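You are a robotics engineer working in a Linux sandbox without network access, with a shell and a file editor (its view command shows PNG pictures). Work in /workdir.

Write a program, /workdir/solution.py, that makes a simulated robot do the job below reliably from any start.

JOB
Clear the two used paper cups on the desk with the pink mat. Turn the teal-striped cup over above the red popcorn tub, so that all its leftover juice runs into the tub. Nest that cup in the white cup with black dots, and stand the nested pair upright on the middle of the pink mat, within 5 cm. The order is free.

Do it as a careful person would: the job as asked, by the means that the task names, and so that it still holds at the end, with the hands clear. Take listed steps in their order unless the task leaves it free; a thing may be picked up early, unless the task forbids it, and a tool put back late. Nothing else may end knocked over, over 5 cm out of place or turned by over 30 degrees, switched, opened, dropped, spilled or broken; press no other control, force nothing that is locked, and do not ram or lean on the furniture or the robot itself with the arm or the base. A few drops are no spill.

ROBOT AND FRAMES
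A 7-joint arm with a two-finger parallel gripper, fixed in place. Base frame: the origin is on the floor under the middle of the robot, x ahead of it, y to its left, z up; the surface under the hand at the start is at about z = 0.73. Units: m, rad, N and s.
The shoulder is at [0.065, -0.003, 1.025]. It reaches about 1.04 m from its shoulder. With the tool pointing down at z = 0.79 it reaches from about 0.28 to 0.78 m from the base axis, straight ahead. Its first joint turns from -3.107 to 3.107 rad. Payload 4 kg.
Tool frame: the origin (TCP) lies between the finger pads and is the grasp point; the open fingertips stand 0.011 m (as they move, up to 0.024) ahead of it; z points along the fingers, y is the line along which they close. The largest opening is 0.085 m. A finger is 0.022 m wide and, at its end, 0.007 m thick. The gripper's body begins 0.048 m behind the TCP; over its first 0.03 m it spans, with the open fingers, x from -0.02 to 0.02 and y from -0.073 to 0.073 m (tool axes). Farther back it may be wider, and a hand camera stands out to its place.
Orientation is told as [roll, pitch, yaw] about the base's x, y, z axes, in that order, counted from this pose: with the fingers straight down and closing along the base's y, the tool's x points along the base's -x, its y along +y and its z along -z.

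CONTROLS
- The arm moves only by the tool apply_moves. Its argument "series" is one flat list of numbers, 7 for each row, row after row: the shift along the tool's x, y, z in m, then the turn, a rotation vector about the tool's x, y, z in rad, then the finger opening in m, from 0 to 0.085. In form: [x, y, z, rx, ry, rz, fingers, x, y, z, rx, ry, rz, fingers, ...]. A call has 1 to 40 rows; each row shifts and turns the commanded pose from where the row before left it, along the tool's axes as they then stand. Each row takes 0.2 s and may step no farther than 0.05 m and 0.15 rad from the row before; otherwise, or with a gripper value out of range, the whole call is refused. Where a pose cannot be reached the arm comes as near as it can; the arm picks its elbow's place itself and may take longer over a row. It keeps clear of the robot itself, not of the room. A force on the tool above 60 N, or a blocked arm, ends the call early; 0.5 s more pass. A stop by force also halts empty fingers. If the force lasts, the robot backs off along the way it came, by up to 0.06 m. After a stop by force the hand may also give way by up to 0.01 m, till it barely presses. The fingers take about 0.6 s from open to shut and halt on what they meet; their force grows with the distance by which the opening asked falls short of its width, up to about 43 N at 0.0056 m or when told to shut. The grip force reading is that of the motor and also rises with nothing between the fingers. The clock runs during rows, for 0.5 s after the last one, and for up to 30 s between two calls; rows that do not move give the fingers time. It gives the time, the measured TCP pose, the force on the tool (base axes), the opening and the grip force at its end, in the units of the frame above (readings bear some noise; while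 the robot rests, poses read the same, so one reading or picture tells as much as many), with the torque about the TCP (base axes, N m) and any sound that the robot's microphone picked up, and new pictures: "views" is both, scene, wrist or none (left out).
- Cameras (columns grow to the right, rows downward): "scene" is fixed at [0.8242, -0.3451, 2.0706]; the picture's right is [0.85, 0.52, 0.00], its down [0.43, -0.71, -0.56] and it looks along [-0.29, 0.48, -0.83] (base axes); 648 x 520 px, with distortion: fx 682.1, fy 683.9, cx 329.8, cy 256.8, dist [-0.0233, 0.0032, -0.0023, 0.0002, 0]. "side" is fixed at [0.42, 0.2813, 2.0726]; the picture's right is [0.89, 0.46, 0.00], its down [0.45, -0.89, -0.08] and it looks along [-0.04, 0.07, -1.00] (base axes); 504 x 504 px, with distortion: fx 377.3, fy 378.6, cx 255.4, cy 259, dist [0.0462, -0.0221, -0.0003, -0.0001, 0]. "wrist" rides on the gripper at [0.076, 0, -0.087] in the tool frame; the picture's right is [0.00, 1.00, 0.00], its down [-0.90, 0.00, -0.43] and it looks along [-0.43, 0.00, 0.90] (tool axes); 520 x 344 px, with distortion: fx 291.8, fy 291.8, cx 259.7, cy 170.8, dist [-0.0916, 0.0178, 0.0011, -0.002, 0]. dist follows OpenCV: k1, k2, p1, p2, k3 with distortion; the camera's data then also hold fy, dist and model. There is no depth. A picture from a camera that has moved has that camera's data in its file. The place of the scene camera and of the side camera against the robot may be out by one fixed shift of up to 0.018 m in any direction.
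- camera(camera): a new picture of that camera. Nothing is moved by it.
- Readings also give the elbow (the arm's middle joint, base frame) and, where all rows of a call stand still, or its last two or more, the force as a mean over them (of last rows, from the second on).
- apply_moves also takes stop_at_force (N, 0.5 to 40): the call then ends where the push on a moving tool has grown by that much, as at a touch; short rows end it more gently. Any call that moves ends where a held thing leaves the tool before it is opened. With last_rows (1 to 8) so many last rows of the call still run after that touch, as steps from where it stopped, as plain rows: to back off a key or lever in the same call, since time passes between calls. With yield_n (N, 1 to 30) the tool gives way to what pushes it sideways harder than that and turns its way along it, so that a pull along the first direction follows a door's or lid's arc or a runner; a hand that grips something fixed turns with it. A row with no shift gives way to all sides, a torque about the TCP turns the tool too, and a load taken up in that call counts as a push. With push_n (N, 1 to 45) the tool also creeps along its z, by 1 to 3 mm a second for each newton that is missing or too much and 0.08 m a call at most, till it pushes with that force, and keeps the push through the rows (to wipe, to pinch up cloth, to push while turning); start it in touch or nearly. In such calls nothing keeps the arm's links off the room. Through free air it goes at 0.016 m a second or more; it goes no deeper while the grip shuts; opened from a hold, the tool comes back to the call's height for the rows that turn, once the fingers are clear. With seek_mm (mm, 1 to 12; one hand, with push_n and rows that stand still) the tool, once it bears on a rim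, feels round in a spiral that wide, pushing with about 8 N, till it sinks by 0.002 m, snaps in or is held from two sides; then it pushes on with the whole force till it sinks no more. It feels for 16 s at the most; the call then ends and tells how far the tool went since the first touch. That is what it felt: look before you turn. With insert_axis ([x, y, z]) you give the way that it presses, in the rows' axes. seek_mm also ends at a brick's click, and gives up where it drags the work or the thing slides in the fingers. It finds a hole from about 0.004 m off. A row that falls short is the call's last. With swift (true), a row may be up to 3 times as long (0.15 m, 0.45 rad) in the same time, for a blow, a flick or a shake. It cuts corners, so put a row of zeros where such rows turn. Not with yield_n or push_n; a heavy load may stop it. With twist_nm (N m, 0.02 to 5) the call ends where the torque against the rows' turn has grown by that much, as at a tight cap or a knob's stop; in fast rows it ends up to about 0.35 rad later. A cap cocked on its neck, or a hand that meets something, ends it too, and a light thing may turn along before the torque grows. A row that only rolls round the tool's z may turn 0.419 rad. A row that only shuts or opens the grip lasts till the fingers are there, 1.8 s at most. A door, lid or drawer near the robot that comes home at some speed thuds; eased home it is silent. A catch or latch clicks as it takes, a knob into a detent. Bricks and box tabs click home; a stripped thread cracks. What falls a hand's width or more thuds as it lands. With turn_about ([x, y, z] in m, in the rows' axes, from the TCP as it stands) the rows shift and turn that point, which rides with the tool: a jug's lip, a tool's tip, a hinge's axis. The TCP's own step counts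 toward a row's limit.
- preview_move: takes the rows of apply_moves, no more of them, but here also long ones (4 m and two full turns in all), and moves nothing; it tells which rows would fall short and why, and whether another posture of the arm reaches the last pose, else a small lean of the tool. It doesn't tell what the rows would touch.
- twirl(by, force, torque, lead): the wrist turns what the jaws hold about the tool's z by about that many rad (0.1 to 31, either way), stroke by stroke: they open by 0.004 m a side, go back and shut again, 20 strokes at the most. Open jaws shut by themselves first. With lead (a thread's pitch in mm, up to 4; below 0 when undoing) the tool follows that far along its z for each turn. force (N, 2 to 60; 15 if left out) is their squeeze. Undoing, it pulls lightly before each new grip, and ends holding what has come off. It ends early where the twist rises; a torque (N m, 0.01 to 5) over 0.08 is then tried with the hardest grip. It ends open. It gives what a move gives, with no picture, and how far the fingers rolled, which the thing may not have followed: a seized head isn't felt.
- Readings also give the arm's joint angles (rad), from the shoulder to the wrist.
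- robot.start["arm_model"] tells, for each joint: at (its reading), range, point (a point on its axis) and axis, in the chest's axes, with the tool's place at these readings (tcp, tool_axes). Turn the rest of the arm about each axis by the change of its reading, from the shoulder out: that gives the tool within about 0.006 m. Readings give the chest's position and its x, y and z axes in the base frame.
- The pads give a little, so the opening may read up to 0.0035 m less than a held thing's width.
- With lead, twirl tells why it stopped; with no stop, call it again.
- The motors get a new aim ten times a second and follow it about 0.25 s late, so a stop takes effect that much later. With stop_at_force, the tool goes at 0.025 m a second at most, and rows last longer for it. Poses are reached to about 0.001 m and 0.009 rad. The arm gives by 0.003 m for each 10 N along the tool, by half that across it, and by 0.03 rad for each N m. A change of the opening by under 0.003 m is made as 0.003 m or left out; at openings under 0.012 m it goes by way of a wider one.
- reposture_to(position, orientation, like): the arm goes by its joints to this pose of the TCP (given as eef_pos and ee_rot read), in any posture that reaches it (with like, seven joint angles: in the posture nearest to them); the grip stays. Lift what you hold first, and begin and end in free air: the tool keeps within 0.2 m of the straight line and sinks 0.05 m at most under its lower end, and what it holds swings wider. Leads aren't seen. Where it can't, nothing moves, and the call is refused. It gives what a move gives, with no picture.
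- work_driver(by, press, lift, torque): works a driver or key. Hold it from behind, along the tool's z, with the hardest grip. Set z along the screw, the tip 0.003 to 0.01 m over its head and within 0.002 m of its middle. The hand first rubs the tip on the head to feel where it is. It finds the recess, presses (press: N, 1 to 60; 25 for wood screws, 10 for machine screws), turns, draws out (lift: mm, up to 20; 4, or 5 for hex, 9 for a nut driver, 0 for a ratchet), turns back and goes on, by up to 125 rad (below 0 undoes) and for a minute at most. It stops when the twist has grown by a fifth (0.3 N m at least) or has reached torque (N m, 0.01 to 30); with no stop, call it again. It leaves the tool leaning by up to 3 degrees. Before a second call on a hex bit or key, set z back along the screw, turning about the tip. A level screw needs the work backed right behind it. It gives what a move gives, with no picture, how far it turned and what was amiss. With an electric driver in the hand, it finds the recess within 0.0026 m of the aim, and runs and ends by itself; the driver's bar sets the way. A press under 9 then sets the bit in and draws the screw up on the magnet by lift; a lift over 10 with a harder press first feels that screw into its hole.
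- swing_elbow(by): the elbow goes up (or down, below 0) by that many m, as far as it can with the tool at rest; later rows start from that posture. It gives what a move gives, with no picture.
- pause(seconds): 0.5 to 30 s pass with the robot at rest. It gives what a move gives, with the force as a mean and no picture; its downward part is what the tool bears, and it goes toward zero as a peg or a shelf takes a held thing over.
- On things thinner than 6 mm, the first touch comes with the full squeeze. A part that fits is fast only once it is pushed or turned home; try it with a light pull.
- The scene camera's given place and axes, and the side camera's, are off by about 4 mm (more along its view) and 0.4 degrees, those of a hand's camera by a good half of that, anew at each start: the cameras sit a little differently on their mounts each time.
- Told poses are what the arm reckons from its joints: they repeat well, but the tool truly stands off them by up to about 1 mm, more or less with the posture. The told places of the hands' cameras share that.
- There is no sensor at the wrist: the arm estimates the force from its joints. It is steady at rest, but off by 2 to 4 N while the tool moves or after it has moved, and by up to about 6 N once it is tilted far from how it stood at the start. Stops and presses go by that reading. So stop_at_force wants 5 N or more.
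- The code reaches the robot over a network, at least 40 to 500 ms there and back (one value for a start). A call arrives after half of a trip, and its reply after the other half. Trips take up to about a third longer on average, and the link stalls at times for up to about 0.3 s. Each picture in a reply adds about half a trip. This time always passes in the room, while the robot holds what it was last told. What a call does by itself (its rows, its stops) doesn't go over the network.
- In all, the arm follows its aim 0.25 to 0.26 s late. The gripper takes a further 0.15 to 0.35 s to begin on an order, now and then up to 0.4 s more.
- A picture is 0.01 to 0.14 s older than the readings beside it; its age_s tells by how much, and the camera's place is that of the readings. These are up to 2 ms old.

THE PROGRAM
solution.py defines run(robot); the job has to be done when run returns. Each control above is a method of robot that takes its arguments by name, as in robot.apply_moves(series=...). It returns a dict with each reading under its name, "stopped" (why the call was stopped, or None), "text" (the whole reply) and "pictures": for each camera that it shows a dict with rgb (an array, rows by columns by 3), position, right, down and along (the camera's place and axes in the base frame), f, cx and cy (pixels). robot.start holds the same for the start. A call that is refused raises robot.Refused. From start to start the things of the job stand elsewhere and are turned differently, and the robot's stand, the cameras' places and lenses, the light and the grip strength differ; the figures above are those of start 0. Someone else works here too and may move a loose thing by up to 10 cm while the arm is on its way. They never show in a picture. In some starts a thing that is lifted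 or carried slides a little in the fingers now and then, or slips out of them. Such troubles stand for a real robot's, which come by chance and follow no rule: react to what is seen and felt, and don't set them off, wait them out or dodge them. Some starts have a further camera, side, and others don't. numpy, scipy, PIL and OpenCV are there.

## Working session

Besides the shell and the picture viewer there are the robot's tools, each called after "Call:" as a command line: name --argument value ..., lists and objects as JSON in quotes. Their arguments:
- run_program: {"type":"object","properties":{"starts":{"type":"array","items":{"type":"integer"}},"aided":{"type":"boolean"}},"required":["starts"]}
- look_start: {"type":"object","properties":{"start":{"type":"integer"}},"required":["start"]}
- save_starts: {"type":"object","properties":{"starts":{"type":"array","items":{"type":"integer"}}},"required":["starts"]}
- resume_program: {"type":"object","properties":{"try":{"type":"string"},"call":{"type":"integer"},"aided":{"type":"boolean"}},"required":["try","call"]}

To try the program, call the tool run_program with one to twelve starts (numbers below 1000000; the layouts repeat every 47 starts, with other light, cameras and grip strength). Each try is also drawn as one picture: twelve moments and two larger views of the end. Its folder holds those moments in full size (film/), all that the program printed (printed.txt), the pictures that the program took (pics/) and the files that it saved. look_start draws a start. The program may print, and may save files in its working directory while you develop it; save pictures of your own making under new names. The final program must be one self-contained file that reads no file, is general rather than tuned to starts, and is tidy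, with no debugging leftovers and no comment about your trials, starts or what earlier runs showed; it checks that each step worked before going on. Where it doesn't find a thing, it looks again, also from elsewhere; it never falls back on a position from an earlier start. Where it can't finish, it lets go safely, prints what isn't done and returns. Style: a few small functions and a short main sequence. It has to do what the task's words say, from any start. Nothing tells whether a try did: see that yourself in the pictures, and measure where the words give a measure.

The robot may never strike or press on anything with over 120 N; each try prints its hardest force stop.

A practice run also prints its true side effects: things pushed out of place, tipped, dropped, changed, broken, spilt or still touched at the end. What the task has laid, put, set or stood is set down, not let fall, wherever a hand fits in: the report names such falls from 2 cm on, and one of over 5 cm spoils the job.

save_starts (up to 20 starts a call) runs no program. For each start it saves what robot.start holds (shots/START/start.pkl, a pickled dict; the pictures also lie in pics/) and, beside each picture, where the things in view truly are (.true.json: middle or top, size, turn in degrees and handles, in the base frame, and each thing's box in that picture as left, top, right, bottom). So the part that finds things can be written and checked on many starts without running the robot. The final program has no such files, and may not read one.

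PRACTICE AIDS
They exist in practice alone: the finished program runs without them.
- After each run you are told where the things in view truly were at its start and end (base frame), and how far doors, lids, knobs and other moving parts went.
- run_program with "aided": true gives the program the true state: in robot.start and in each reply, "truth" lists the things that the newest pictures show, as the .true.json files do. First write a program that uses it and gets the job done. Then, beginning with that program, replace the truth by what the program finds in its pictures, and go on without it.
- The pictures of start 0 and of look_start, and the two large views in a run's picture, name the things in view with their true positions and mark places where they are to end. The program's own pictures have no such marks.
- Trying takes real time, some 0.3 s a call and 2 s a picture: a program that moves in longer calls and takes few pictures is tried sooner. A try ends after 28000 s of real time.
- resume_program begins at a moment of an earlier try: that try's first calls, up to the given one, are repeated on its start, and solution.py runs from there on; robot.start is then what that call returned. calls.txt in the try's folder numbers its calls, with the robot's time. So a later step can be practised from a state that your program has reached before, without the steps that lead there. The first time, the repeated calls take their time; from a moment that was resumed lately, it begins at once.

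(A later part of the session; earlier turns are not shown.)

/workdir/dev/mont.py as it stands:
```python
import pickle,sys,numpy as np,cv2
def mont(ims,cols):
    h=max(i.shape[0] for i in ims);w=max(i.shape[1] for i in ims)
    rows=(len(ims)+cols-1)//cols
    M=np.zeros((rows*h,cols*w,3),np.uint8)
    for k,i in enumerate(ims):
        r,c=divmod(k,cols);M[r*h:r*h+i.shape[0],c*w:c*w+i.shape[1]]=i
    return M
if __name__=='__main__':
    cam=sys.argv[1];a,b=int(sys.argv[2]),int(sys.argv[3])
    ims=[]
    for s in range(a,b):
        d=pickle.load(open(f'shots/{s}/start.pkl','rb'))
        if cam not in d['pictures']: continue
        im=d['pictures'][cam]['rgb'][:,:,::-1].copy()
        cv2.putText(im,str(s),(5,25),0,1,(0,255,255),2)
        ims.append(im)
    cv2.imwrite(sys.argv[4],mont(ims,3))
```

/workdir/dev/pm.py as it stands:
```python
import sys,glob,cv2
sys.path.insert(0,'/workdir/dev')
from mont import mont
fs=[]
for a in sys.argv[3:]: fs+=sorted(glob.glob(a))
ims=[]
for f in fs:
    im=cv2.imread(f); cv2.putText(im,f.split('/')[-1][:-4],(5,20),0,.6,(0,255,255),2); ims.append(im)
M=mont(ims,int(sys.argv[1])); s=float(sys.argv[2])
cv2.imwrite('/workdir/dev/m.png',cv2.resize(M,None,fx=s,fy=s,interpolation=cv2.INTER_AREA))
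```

View /workdir/runs/040_start20/film.png

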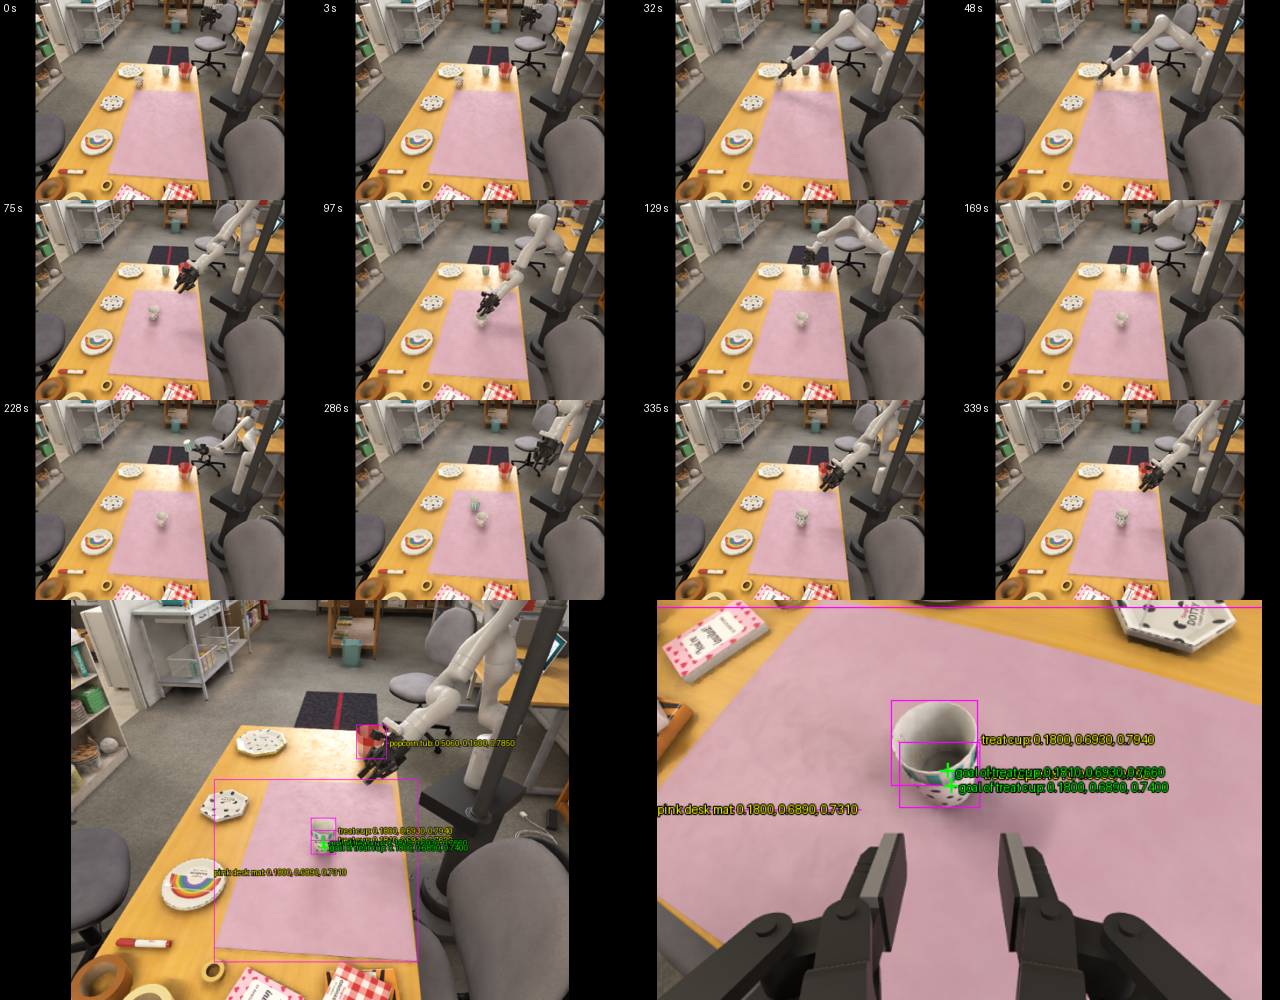

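View /workdir/runs/040_start23/film.png

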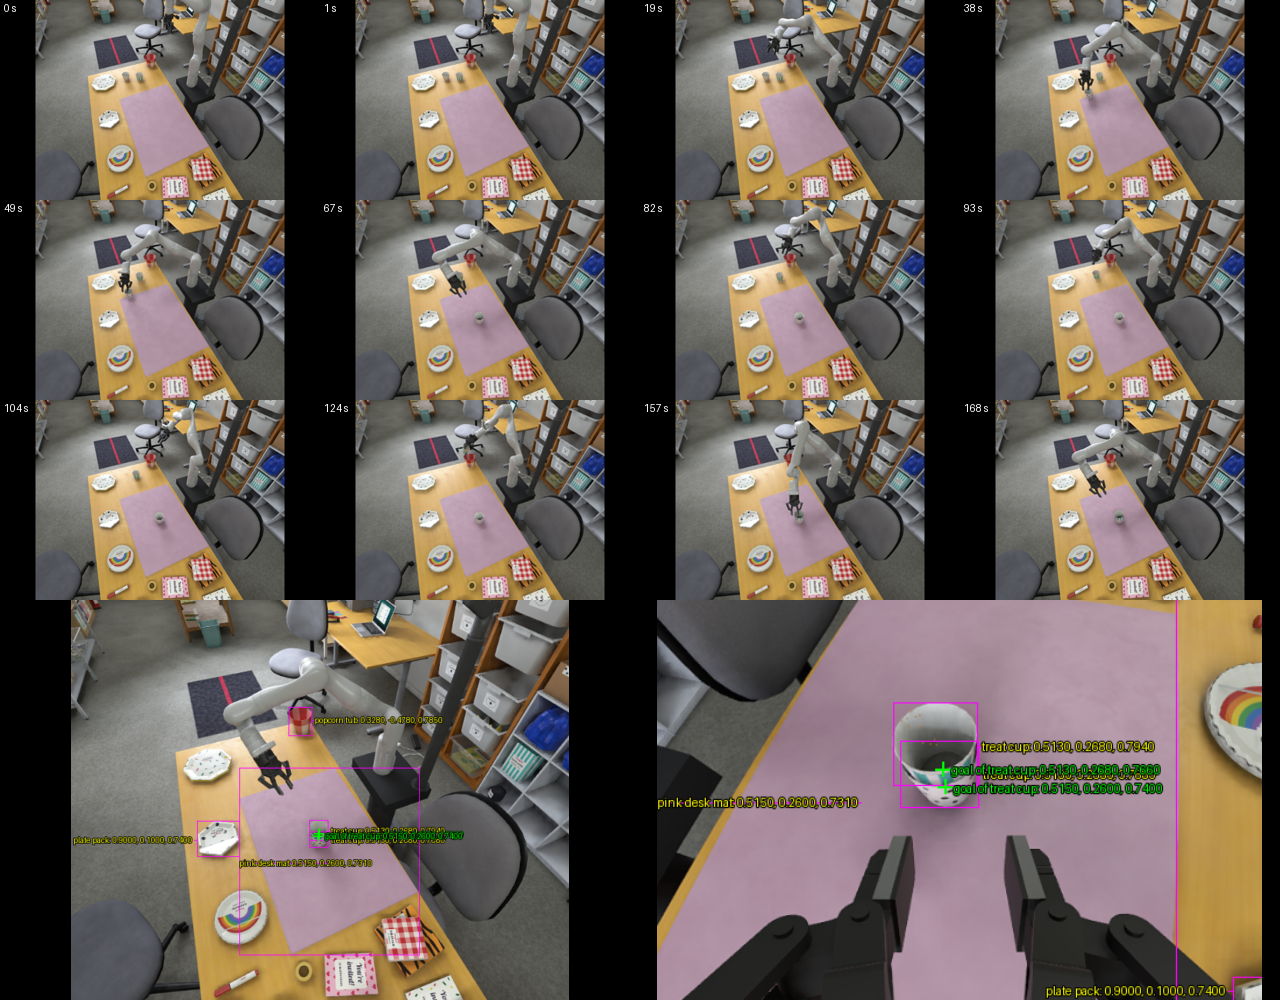

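View /workdir/runs/040_start28/film.png

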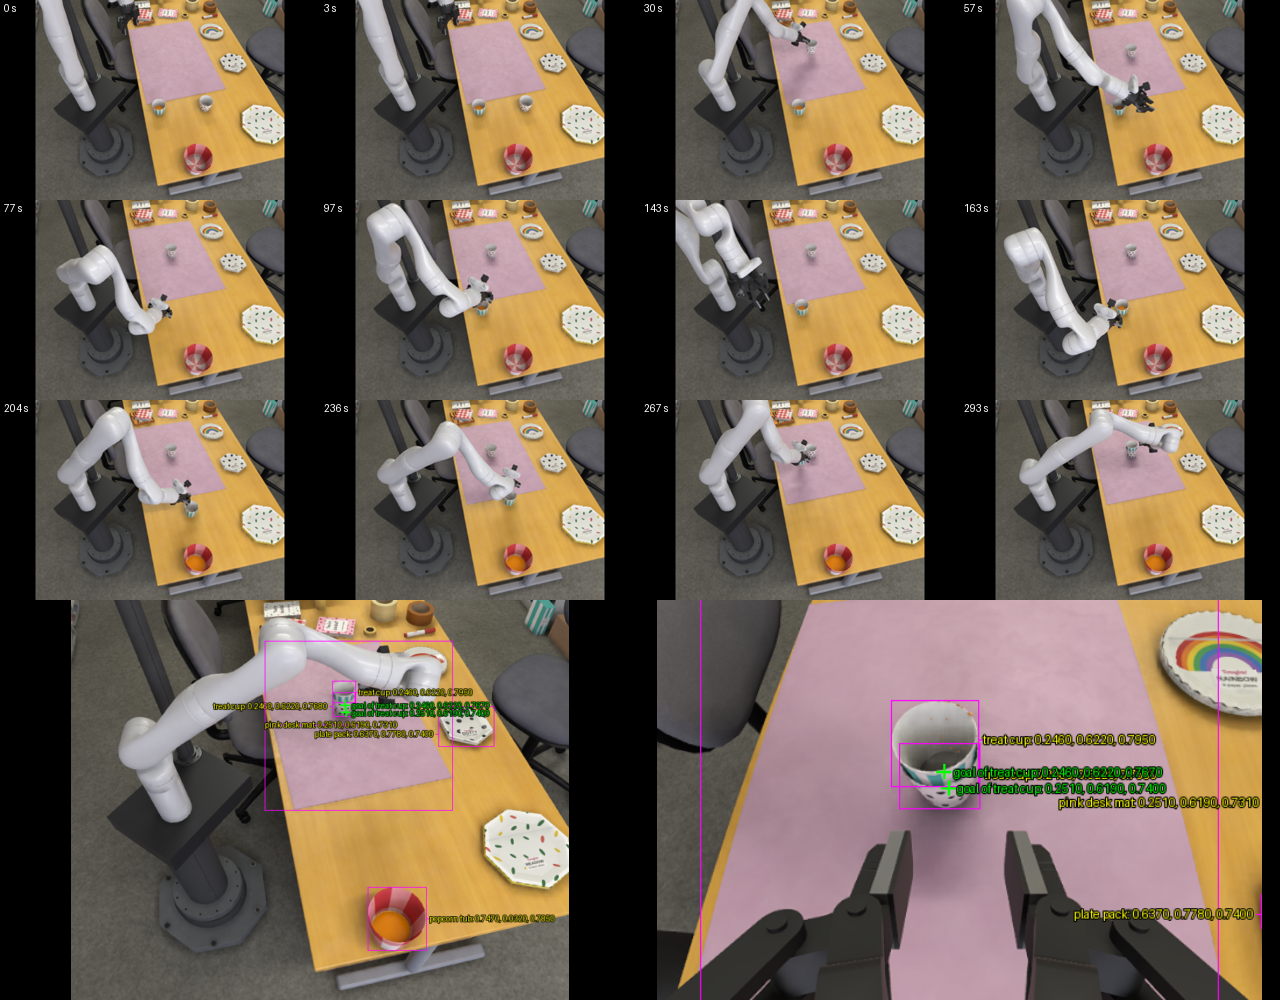

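Call:
run_program --starts '[32,33,34,35,36,37,38,39,40,41,42,43]'

```text
start 32: the program ran to its end; ended at 188 s after 92 calls; force stops 0; side effects: none; picture: runs/041_start32/film.png
truly, at the start (base frame, m): treat cup middle [0.457, 0.155, 0.765], turned -154.0 degrees; popcorn tub middle [0.552, 0.275, 0.785], turned -165.0 degrees; treat cup middle [0.776, 0.238, 0.765], turned 156.0 degrees; pink desk mat middle [0.216, 0.583, 0.731], turned 47.0 degrees
truly, at the end (base frame, m): treat cup middle [0.202, 0.593, 0.794], turned 137.0 degrees; popcorn tub middle [0.552, 0.275, 0.785], turned -165.0 degrees; treat cup middle [0.202, 0.594, 0.768], turned 163.0 degrees; pink desk mat middle [0.216, 0.583, 0.731], turned 47.0 degrees; plate pack middle [0.601, 0.742, 0.74], turned 45.0 degrees
truly, parts that move: grey office chair seat turns from 0 (shut) to 360 (open) degrees: 0 at the start, 0 to 0 on the way, 0 at the end
empty_teal: the tub does not show under the cup
Done.

start 33: the program ran to its end; ended at 171 s after 81 calls; force stops 0; side effects: none; picture: runs/041_start33/film.png
truly, at the start (base frame, m): treat cup middle [0.385, 0.093, 0.765], turned -110.0 degrees; popcorn tub middle [0.704, 0.179, 0.785], turned -8.0 degrees; treat cup middle [0.582, 0.464, 0.765], turned -141.0 degrees; pink desk mat middle [0.145, 0.654, 0.731], turned 47.0 degrees
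truly, at the end (base frame, m): treat cup middle [0.131, 0.669, 0.794], turned -102.0 degrees; popcorn tub middle [0.704, 0.179, 0.785], turned -8.0 degrees; treat cup middle [0.131, 0.669, 0.768], turned -97.0 degrees; pink desk mat middle [0.145, 0.654, 0.731], turned 47.0 degrees
truly, parts that move: grey office chair seat turns from 0 (shut) to 360 (open) degrees: 0 at the start, 0 to 0 on the way, 0 at the end
Done.

start 34: the program ran to its end; ended at 174 s after 92 calls; force stops 0; side effects: none; picture: runs/041_start34/film.png
truly, at the start (base frame, m): treat cup middle [0.28, -0.191, 0.765], turned -172.0 degrees; popcorn tub middle [0.42, -0.193, 0.785], turned -85.0 degrees; treat cup middle [0.665, -0.2, 0.765], turned 80.0 degrees; pink desk mat middle [0.515, 0.36, 0.731], turned 2.0 degrees
truly, at the end (base frame, m): treat cup middle [0.514, 0.371, 0.794], turned -166.0 degrees; popcorn tub middle [0.42, -0.193, 0.785], turned -85.0 degrees; treat cup middle [0.514, 0.371, 0.768], turned 66.0 degrees; pink desk mat middle [0.515, 0.36, 0.731], turned 2.0 degrees; plate pack middle [0.9, 0.2, 0.74], turned 0.0 degrees
nest_teal: the cup slipped out of the fingers
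Done.

start 35: the program ran to its end; ended at 192 s after 95 calls; force stops 0; side effects: none; picture: runs/041_start35/film.png
truly, at the start (base frame, m): treat cup middle [0.636, 0.329, 0.765], turned -124.0 degrees; popcorn tub middle [0.594, 0.124, 0.785], turned 96.0 degrees; treat cup middle [0.586, 0.503, 0.765], turned -37.0 degrees; pink desk mat middle [0.18, 0.689, 0.731], turned 47.0 degrees
truly, at the end (base frame, m): treat cup middle [0.2, 0.692, 0.795], turned -16.0 degrees; popcorn tub middle [0.594, 0.124, 0.785], turned 96.0 degrees; treat cup middle [0.2, 0.692, 0.768], turned -34.0 degrees; pink desk mat middle [0.18, 0.689, 0.731], turned 47.0 degrees
centre_dotted: the cup slipped out of the fingers
centre_dotted: the cup slipped out of the fingers
Done.

start 36: the program ran to its end; ended at 144 s after 67 calls; force stops 0; side effects: none; picture: runs/041_start36/film.png
truly, at the start (base frame, m): treat cup middle [0.474, 0.095, 0.765], turned -2.0 degrees; popcorn tub middle [0.591, 0.185, 0.785], turned -54.0 degrees; treat cup middle [0.741, 0.294, 0.765], turned 155.0 degrees; pink desk mat middle [0.18, 0.619, 0.731], turned 47.0 degrees
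truly, at the end (base frame, m): treat cup middle [0.165, 0.628, 0.794], turned 40.0 degrees; popcorn tub middle [0.591, 0.185, 0.785], turned -54.0 degrees; treat cup middle [0.165, 0.628, 0.768], turned -90.0 degrees; pink desk mat middle [0.18, 0.619, 0.731], turned 47.0 degrees; plate pack middle [0.566, 0.778, 0.74], turned 45.0 degrees
truly, parts that move: grey office chair seat turns from 0 (shut) to 360 (open) degrees: 0 at the start, 0 to 0 on the way, 0 at the end
Done.

start 37: the program ran to its end; ended at 131 s after 66 calls; force stops 0; side effects: none; picture: runs/041_start37/film.png
truly, at the start (base frame, m): treat cup middle [0.46, 0.181, 0.765], turned -110.0 degrees; popcorn tub middle [0.823, 0.189, 0.785], turned 132.0 degrees; treat cup middle [0.635, 0.445, 0.765], turned -174.0 degrees; pink desk mat middle [0.216, 0.654, 0.731], turned 47.0 degrees
truly, at the end (base frame, m): treat cup middle [0.211, 0.667, 0.794], turned -134.0 degrees; popcorn tub middle [0.823, 0.189, 0.785], turned 132.0 degrees; treat cup middle [0.211, 0.668, 0.768], turned -135.0 degrees; pink desk mat middle [0.216, 0.654, 0.731], turned 47.0 degrees
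Done.

start 38: the program ran to its end; ended at 165 s after 70 calls; force stops 0; side effects: none; picture: runs/041_start38/film.png
truly, at the start (base frame, m): treat cup middle [0.476, 0.258, 0.765], turned -130.0 degrees; popcorn tub middle [0.614, 0.157, 0.785], turned 91.0 degrees; treat cup middle [0.662, 0.37, 0.765], turned -44.0 degrees; pink desk mat middle [0.14, 0.608, 0.731], turned -131.0 degrees
truly, at the end (base frame, m): treat cup middle [0.131, 0.605, 0.794], turned 27.0 degrees; popcorn tub middle [0.614, 0.157, 0.785], turned 91.0 degrees; treat cup middle [0.131, 0.605, 0.768], turned 3.0 degrees; pink desk mat middle [0.14, 0.608, 0.731], turned -131.0 degrees; plate pack middle [0.531, 0.813, 0.74], turned 45.0 degrees
truly, parts that move: grey office chair seat turns from 0 (shut) to 360 (open) degrees: 0 at the start, 0 to 0 on the way, 0 at the end
Done.

start 39: the program ran to its end; ended at 156 s after 69 calls; force stops 0; side effects: none; picture: runs/041_start39/film.png
truly, at the start (base frame, m): treat cup middle [0.528, 0.351, 0.765], turned 82.0 degrees; popcorn tub middle [0.793, 0.275, 0.785], turned -60.0 degrees; treat cup middle [0.677, 0.439, 0.765], turned -172.0 degrees; pink desk mat middle [0.18, 0.689, 0.731], turned 47.0 degrees
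truly, at the end (base frame, m): treat cup middle [0.164, 0.692, 0.794], turned 44.0 degrees; popcorn tub middle [0.793, 0.275, 0.785], turned -60.0 degrees; treat cup middle [0.164, 0.692, 0.768], turned -61.0 degrees; pink desk mat middle [0.18, 0.689, 0.731], turned 47.0 degrees
Done.

start 40: the program ran to its end; ended at 213 s after 103 calls; force stops 0; side effects: none; picture: runs/041_start40/film.png
truly, at the start (base frame, m): treat cup middle [0.376, -0.248, 0.765], turned -52.0 degrees; popcorn tub middle [0.601, -0.218, 0.785], turned -151.0 degrees; treat cup middle [0.867, -0.063, 0.765], turned 46.0 degrees; pink desk mat middle [0.515, 0.36, 0.731], turned 2.0 degrees
truly, at the end (base frame, m): treat cup middle [0.502, 0.366, 0.794], turned -60.0 degrees; popcorn tub middle [0.601, -0.218, 0.785], turned -151.0 degrees; treat cup middle [0.502, 0.366, 0.768], turned 87.0 degrees; pink desk mat middle [0.515, 0.36, 0.731], turned 2.0 degrees; plate pack middle [0.9, 0.2, 0.74], turned 0.0 degrees
centre_dotted: the cup slipped out of the fingers
nest_teal: the cup slipped out of the fingers
Done.

start 41: the program ran to its end; ended at 194 s after 72 calls; force stops 0; side effects: none; picture: runs/041_start41/film.png
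truly, at the start (base frame, m): treat cup middle [0.478, 0.204, 0.765], turned -115.0 degrees; popcorn tub middle [0.672, 0.11, 0.785], turned 7.0 degrees; treat cup middle [0.682, 0.524, 0.765], turned 128.0 degrees; pink desk mat middle [0.18, 0.619, 0.731], turned 47.0 degrees
truly, at the end (base frame, m): treat cup middle [0.169, 0.617, 0.795], turned 55.0 degrees; popcorn tub middle [0.672, 0.11, 0.785], turned 7.0 degrees; treat cup middle [0.169, 0.617, 0.768], turned 169.0 degrees; pink desk mat middle [0.18, 0.619, 0.731], turned 47.0 degrees; plate pack middle [0.566, 0.778, 0.74], turned 45.0 degrees
truly, parts that move: grey office chair seat turns from 0 (shut) to 360 (open) degrees: 0 at the start, 0 to 0 on the way, 0 at the end
Done.

start 42: the program ran to its end; ended at 220 s after 89 calls; force stops 0; side effects: none; picture: runs/041_start42/film.png
truly, at the start (base frame, m): treat cup middle [0.433, 0.204, 0.765], turned -114.0 degrees; popcorn tub middle [0.537, -0.004, 0.785], turned -67.0 degrees; treat cup middle [0.658, 0.186, 0.765], turned -147.0 degrees; pink desk mat middle [0.18, 0.619, 0.731], turned 47.0 degrees
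truly, at the end (base frame, m): treat cup middle [0.159, 0.631, 0.794], turned 42.0 degrees; popcorn tub middle [0.537, -0.004, 0.785], turned -67.0 degrees; treat cup middle [0.159, 0.631, 0.768], turned -157.0 degrees; pink desk mat middle [0.18, 0.619, 0.731], turned 47.0 degrees
centre_dotted: the fingers did not take the dotted cup
Done.

start 43: the program ran to its end; ended at 221 s after 98 calls; force stops 0; side effects: none; picture: runs/041_start43/film.png
truly, at the start (base frame, m): treat cup middle [0.472, 0.034, 0.765], turned 125.0 degrees; popcorn tub middle [0.586, 0.167, 0.785], turned 129.0 degrees; treat cup middle [0.458, 0.293, 0.765], turned -129.0 degrees; pink desk mat middle [0.18, 0.619, 0.731], turned 47.0 degrees
truly, at the end (base frame, m): treat cup middle [0.174, 0.629, 0.794], turned 115.0 degrees; popcorn tub middle [0.586, 0.167, 0.785], turned 129.0 degrees; treat cup middle [0.174, 0.629, 0.768], turned 5.0 degrees; pink desk mat middle [0.18, 0.619, 0.731], turned 47.0 degrees; plate pack middle [0.566, 0.778, 0.74], turned 45.0 degrees
nest_teal: the cup slipped out of the fingers
Done.
```

Call:
run_program --starts '[44,45,46]'

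```text
start 44: the program ran to its end; ended at 155 s after 69 calls; force stops 0; side effects: none; picture: runs/042_start44/film.png
truly, at the start (base frame, m): treat cup middle [0.518, 0.109, 0.765], turned 5.0 degrees; popcorn tub middle [0.732, 0.155, 0.785], turned 147.0 degrees; treat cup middle [0.499, 0.266, 0.765], turned 152.0 degrees; pink desk mat middle [0.251, 0.619, 0.731], turned 47.0 degrees
truly, at the end (base frame, m): treat cup middle [0.247, 0.623, 0.794], turned 5.0 degrees; popcorn tub middle [0.732, 0.155, 0.785], turned 147.0 degrees; treat cup middle [0.247, 0.623, 0.768], turned 115.0 degrees; pink desk mat middle [0.251, 0.619, 0.731], turned 47.0 degrees; plate pack middle [0.637, 0.778, 0.74], turned 45.0 degrees
Done.

start 45: the program ran to its end; ended at 183 s after 106 calls; force stops 0; side effects: none; picture: runs/042_start45/film.png
truly, at the start (base frame, m): treat cup middle [0.64, 0.412, 0.765], turned -63.0 degrees; popcorn tub middle [0.589, 0.01, 0.785], turned -81.0 degrees; treat cup middle [0.675, 0.28, 0.765], turned 51.0 degrees; pink desk mat middle [0.216, 0.654, 0.731], turned 47.0 degrees
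truly, at the end (base frame, m): treat cup middle [0.209, 0.653, 0.795], turned -64.0 degrees; popcorn tub middle [0.589, 0.01, 0.785], turned -81.0 degrees; treat cup middle [0.209, 0.653, 0.768], turned 26.0 degrees; pink desk mat middle [0.216, 0.654, 0.731], turned 47.0 degrees
centre_dotted: the fingers did not take the dotted cup
nest_teal: the cup slipped out of the fingers
Done.

start 46: the program ran to its end; ended at 121 s after 69 calls; force stops 0; side effects: none; picture: runs/042_start46/film.png
truly, at the start (base frame, m): treat cup middle [0.392, 0.17, 0.765], turned 124.0 degrees; popcorn tub middle [0.636, 0.13, 0.785], turned 63.0 degrees; treat cup middle [0.58, 0.426, 0.765], turned 89.0 degrees; pink desk mat middle [0.145, 0.654, 0.731], turned 47.0 degrees
truly, at the end (base frame, m): treat cup middle [0.138, 0.66, 0.794], turned 131.0 degrees; popcorn tub middle [0.636, 0.13, 0.785], turned 63.0 degrees; treat cup middle [0.138, 0.659, 0.768], turned 133.0 degrees; pink desk mat middle [0.145, 0.654, 0.731], turned 47.0 degrees
Done.
```

```bash
cd /workdir; ls runs/041_start32/pics/*wrist.png | xargs -n1 basename | tr '\n' ' '; echo; ls runs/041_start42/pics/*wrist.png | xargs -n1 basename | tr '\n' ' '; python3 dev/pm.py 4 0.75 '/workdir/runs/041_start32/pics/*wrist.png'; cp dev/m.png dev/m1.png; python3 dev/pm.py 4 0.75 '/workdir/runs/041_start42/pics/*wrist.png'; cp dev/m.png dev/m2.png
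```

```text
000_wrist.png 011_wrist.png 014_wrist.png 034_wrist.png 039_wrist.png 044_wrist.png 047_wrist.png 056_wrist.png 070_wrist.png 074_wrist.png 077_wrist.png 091_wrist.png 093_wrist.png 096_wrist.png 107_wrist.png 111_wrist.png 
000_wrist.png 012_wrist.png 015_wrist.png 028_wrist.png 033_wrist.png 037_wrist.png 056_wrist.png 062_wrist.png 071_wrist.png 074_wrist.png 083_wrist.png 089_wrist.png 091_wrist.png 094_wrist.png 106_wrist.png 110_wrist.png 
```

View /workdir/dev/m1.png

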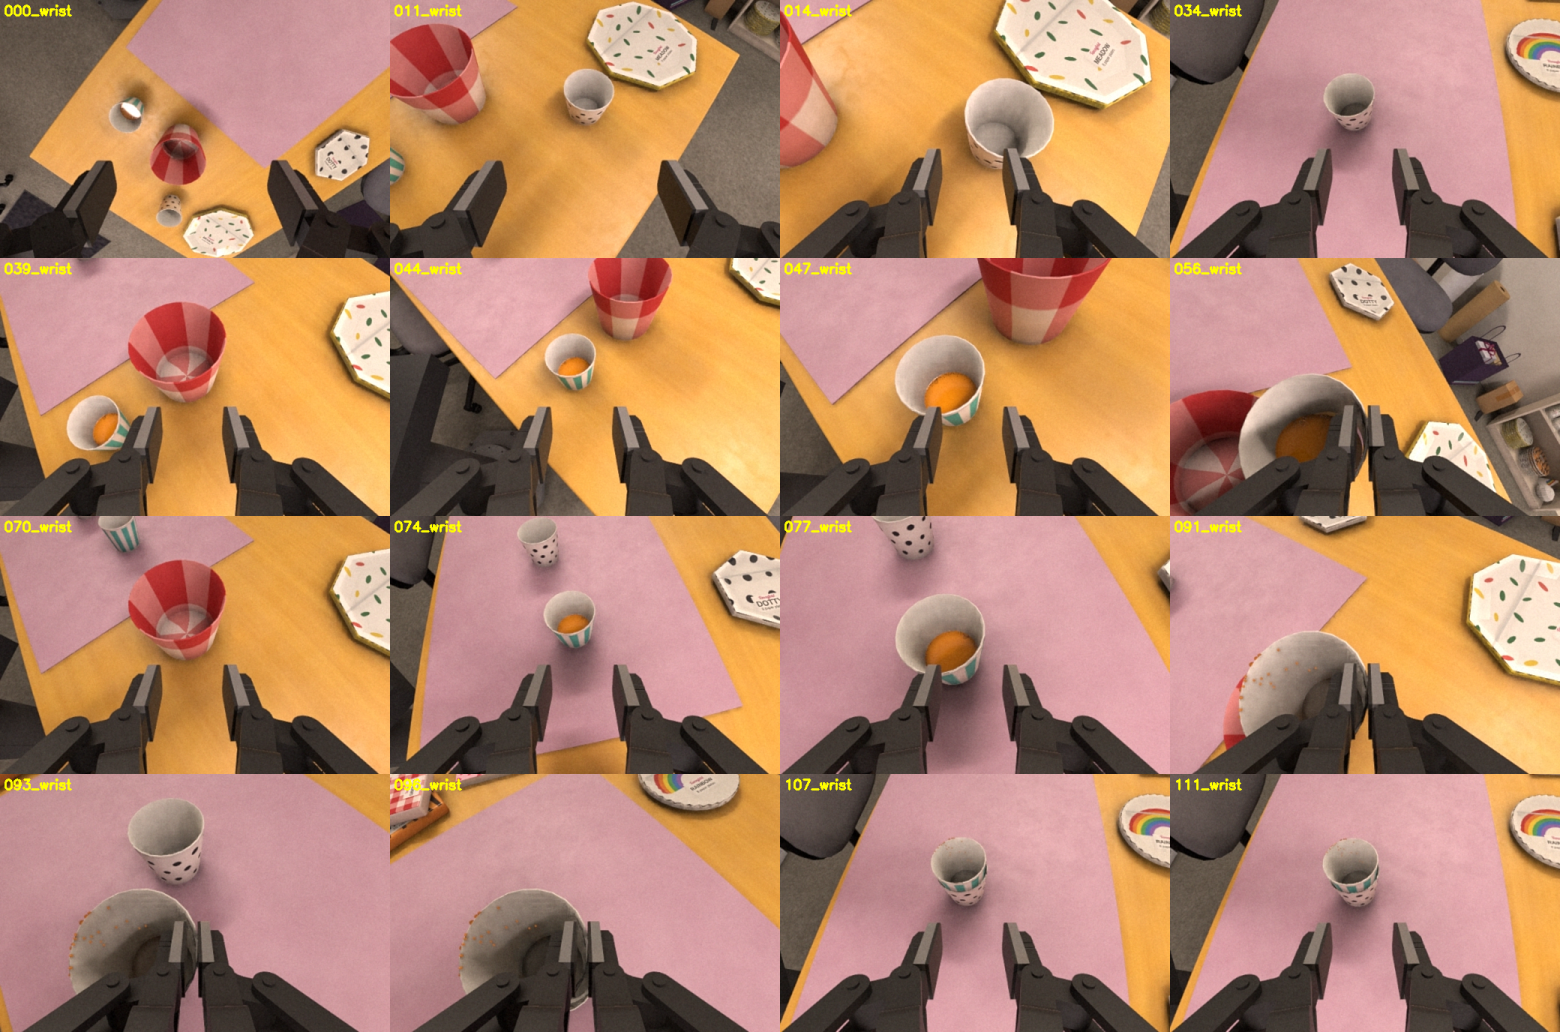

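View /workdir/dev/m2.png

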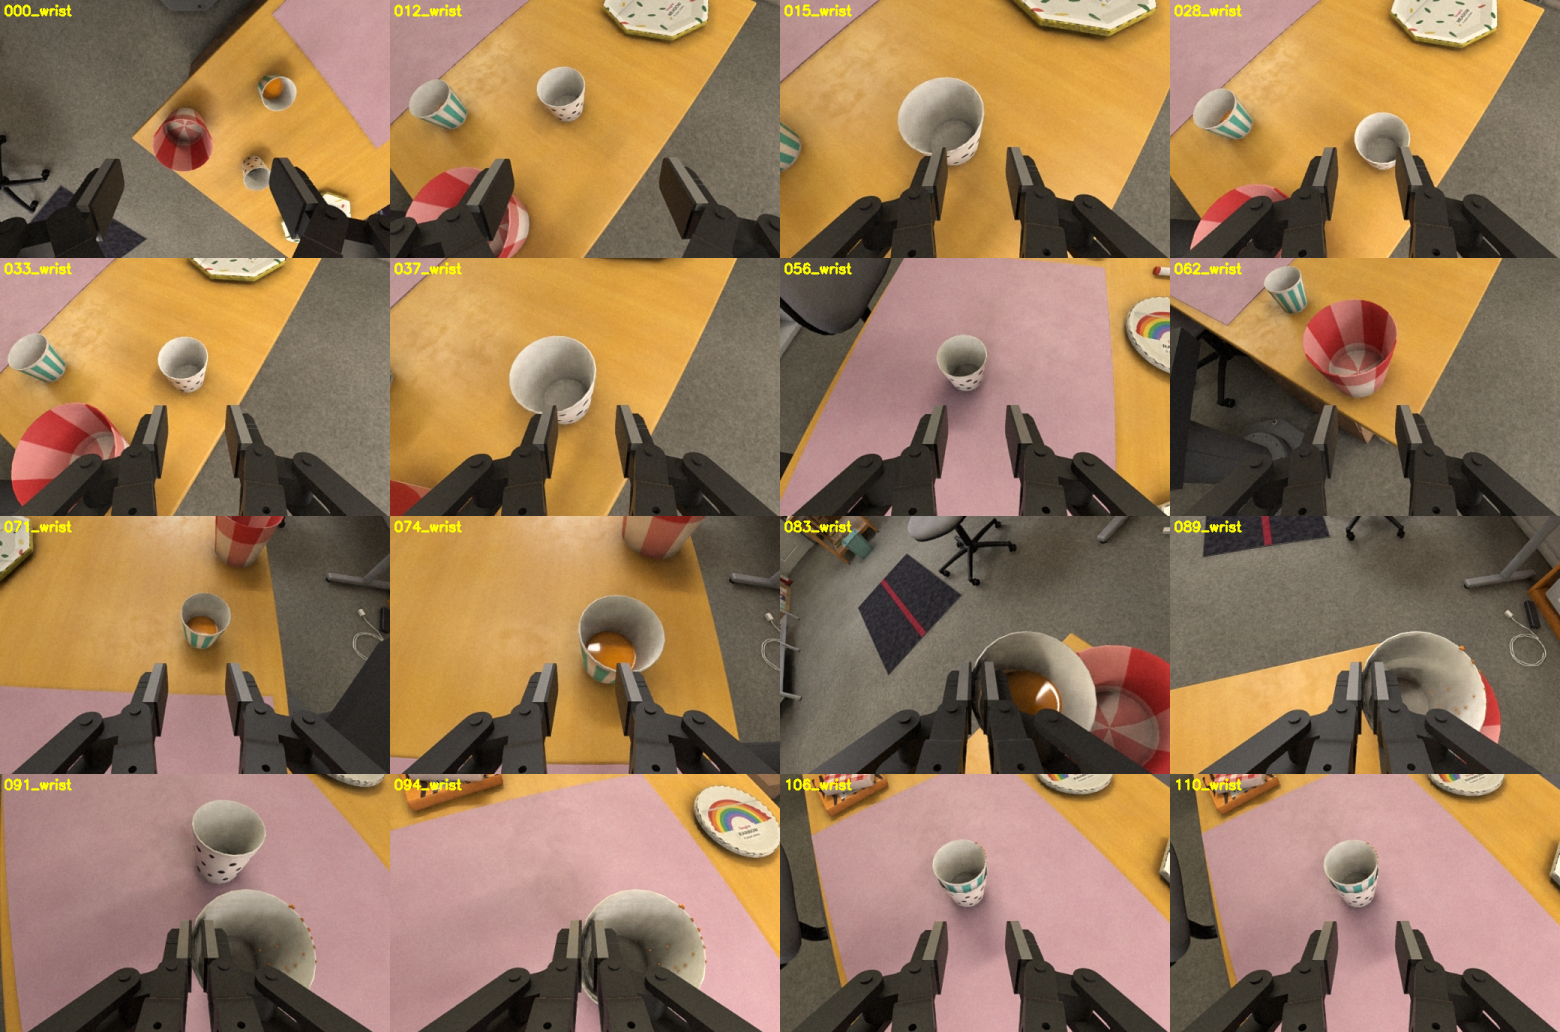

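```bash
cd /workdir; md5sum solution.py runs/04[012]_*/solution.py | cut -c1-32 | sort | uniq -c; cat runs/04[012]_*/printed.txt | sort | uniq -c; echo "tries with a slip-out: $(grep -l 'slipped out' runs/04[012]_*/printed.txt | wc -l)"; python3 - <<'E'
import glob,cv2,numpy as np
tiles=[]
for run in sorted(glob.glob('runs/04[012]_*')):
    W=sorted(glob.glob(run+'/pics/*wrist.png'))
    end=cv2.imread(W[-1])[50:210,170:350]
    film=cv2.imread(sorted(glob.glob(run+'/film/*.png'))[-1])
    film=cv2.resize(film,(200,160),interpolation=cv2.INTER_AREA)
    t=np.hstack([end,film]).copy(); cv2.putText(t,run[-2:],(3,16),0,.6,(0,255,255),2); tiles.append(t)
tiles.append(0*tiles[0])
cv2.imwrite('dev/m1.png',np.vstack([np.hstack(tiles[i:i+4]) for i in range(0,28,4)]))
E
```

```text
     28 ae7e25acb6f06403ad7d4d965e27b743
     27 Done.
      7 centre_dotted: the cup slipped out of the fingers
      2 centre_dotted: the fingers did not take the dotted cup
      3 empty_teal: the cup slipped out of the fingers
      1 empty_teal: the tub does not show under the cup
      9 nest_teal: the cup slipped out of the fingers
tries with a slip-out: 11
```

View /workdir/dev/m1.png

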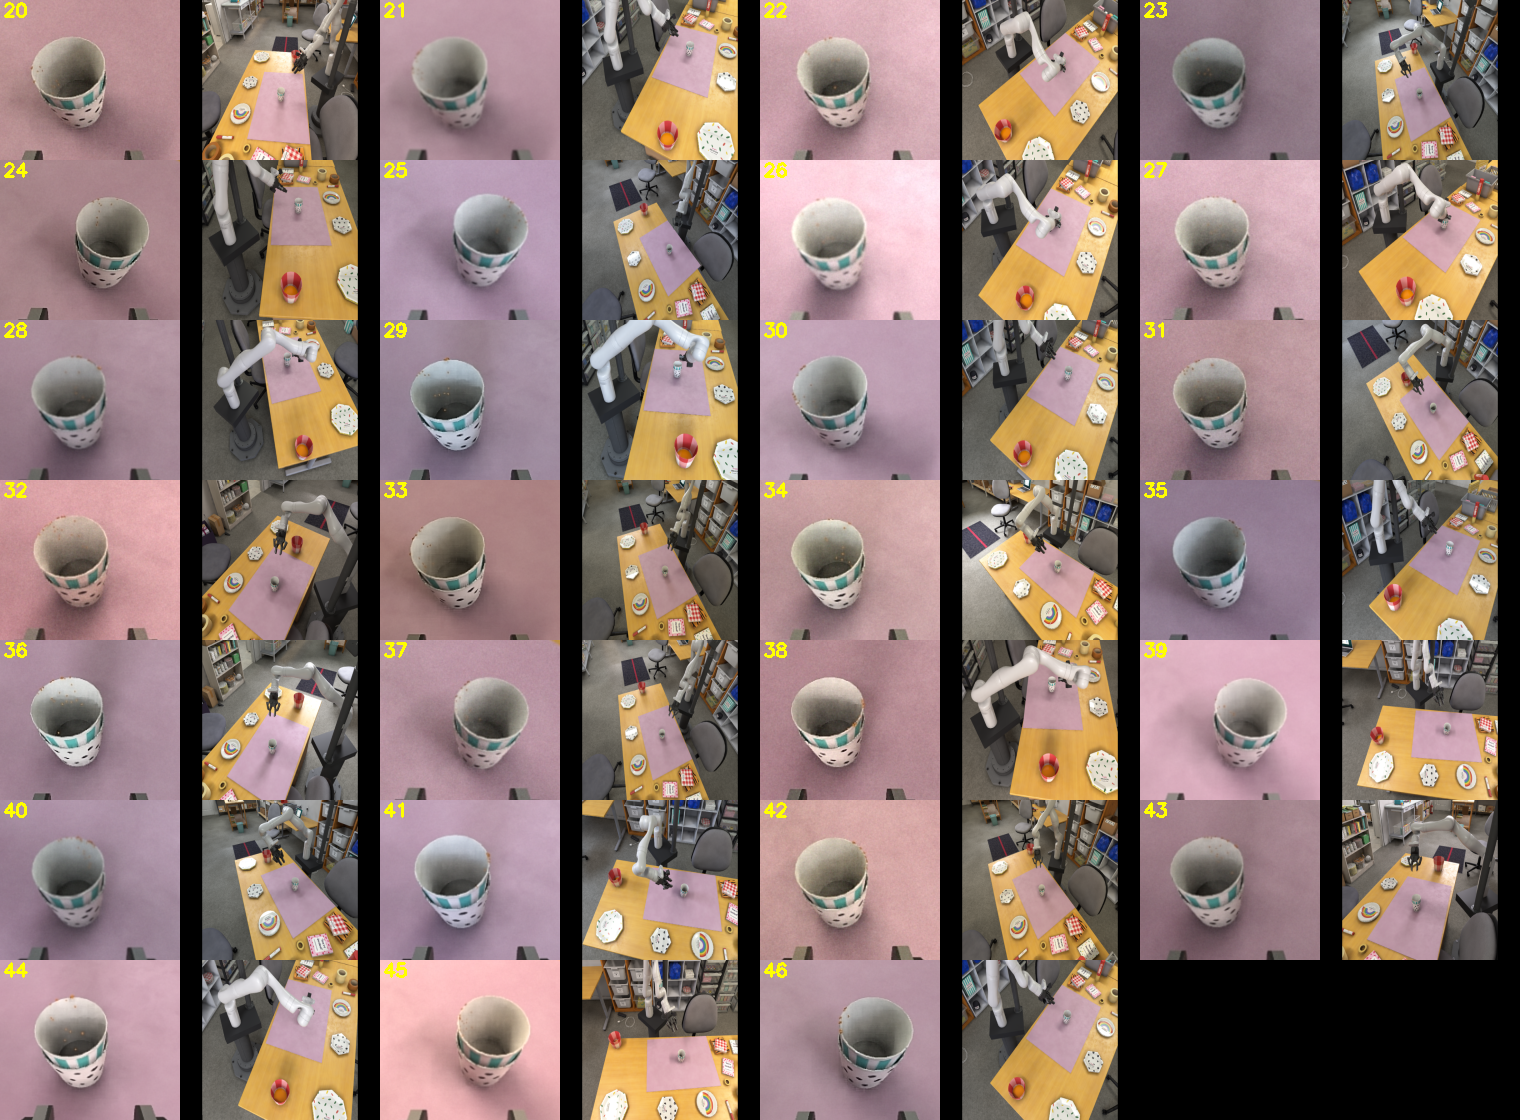

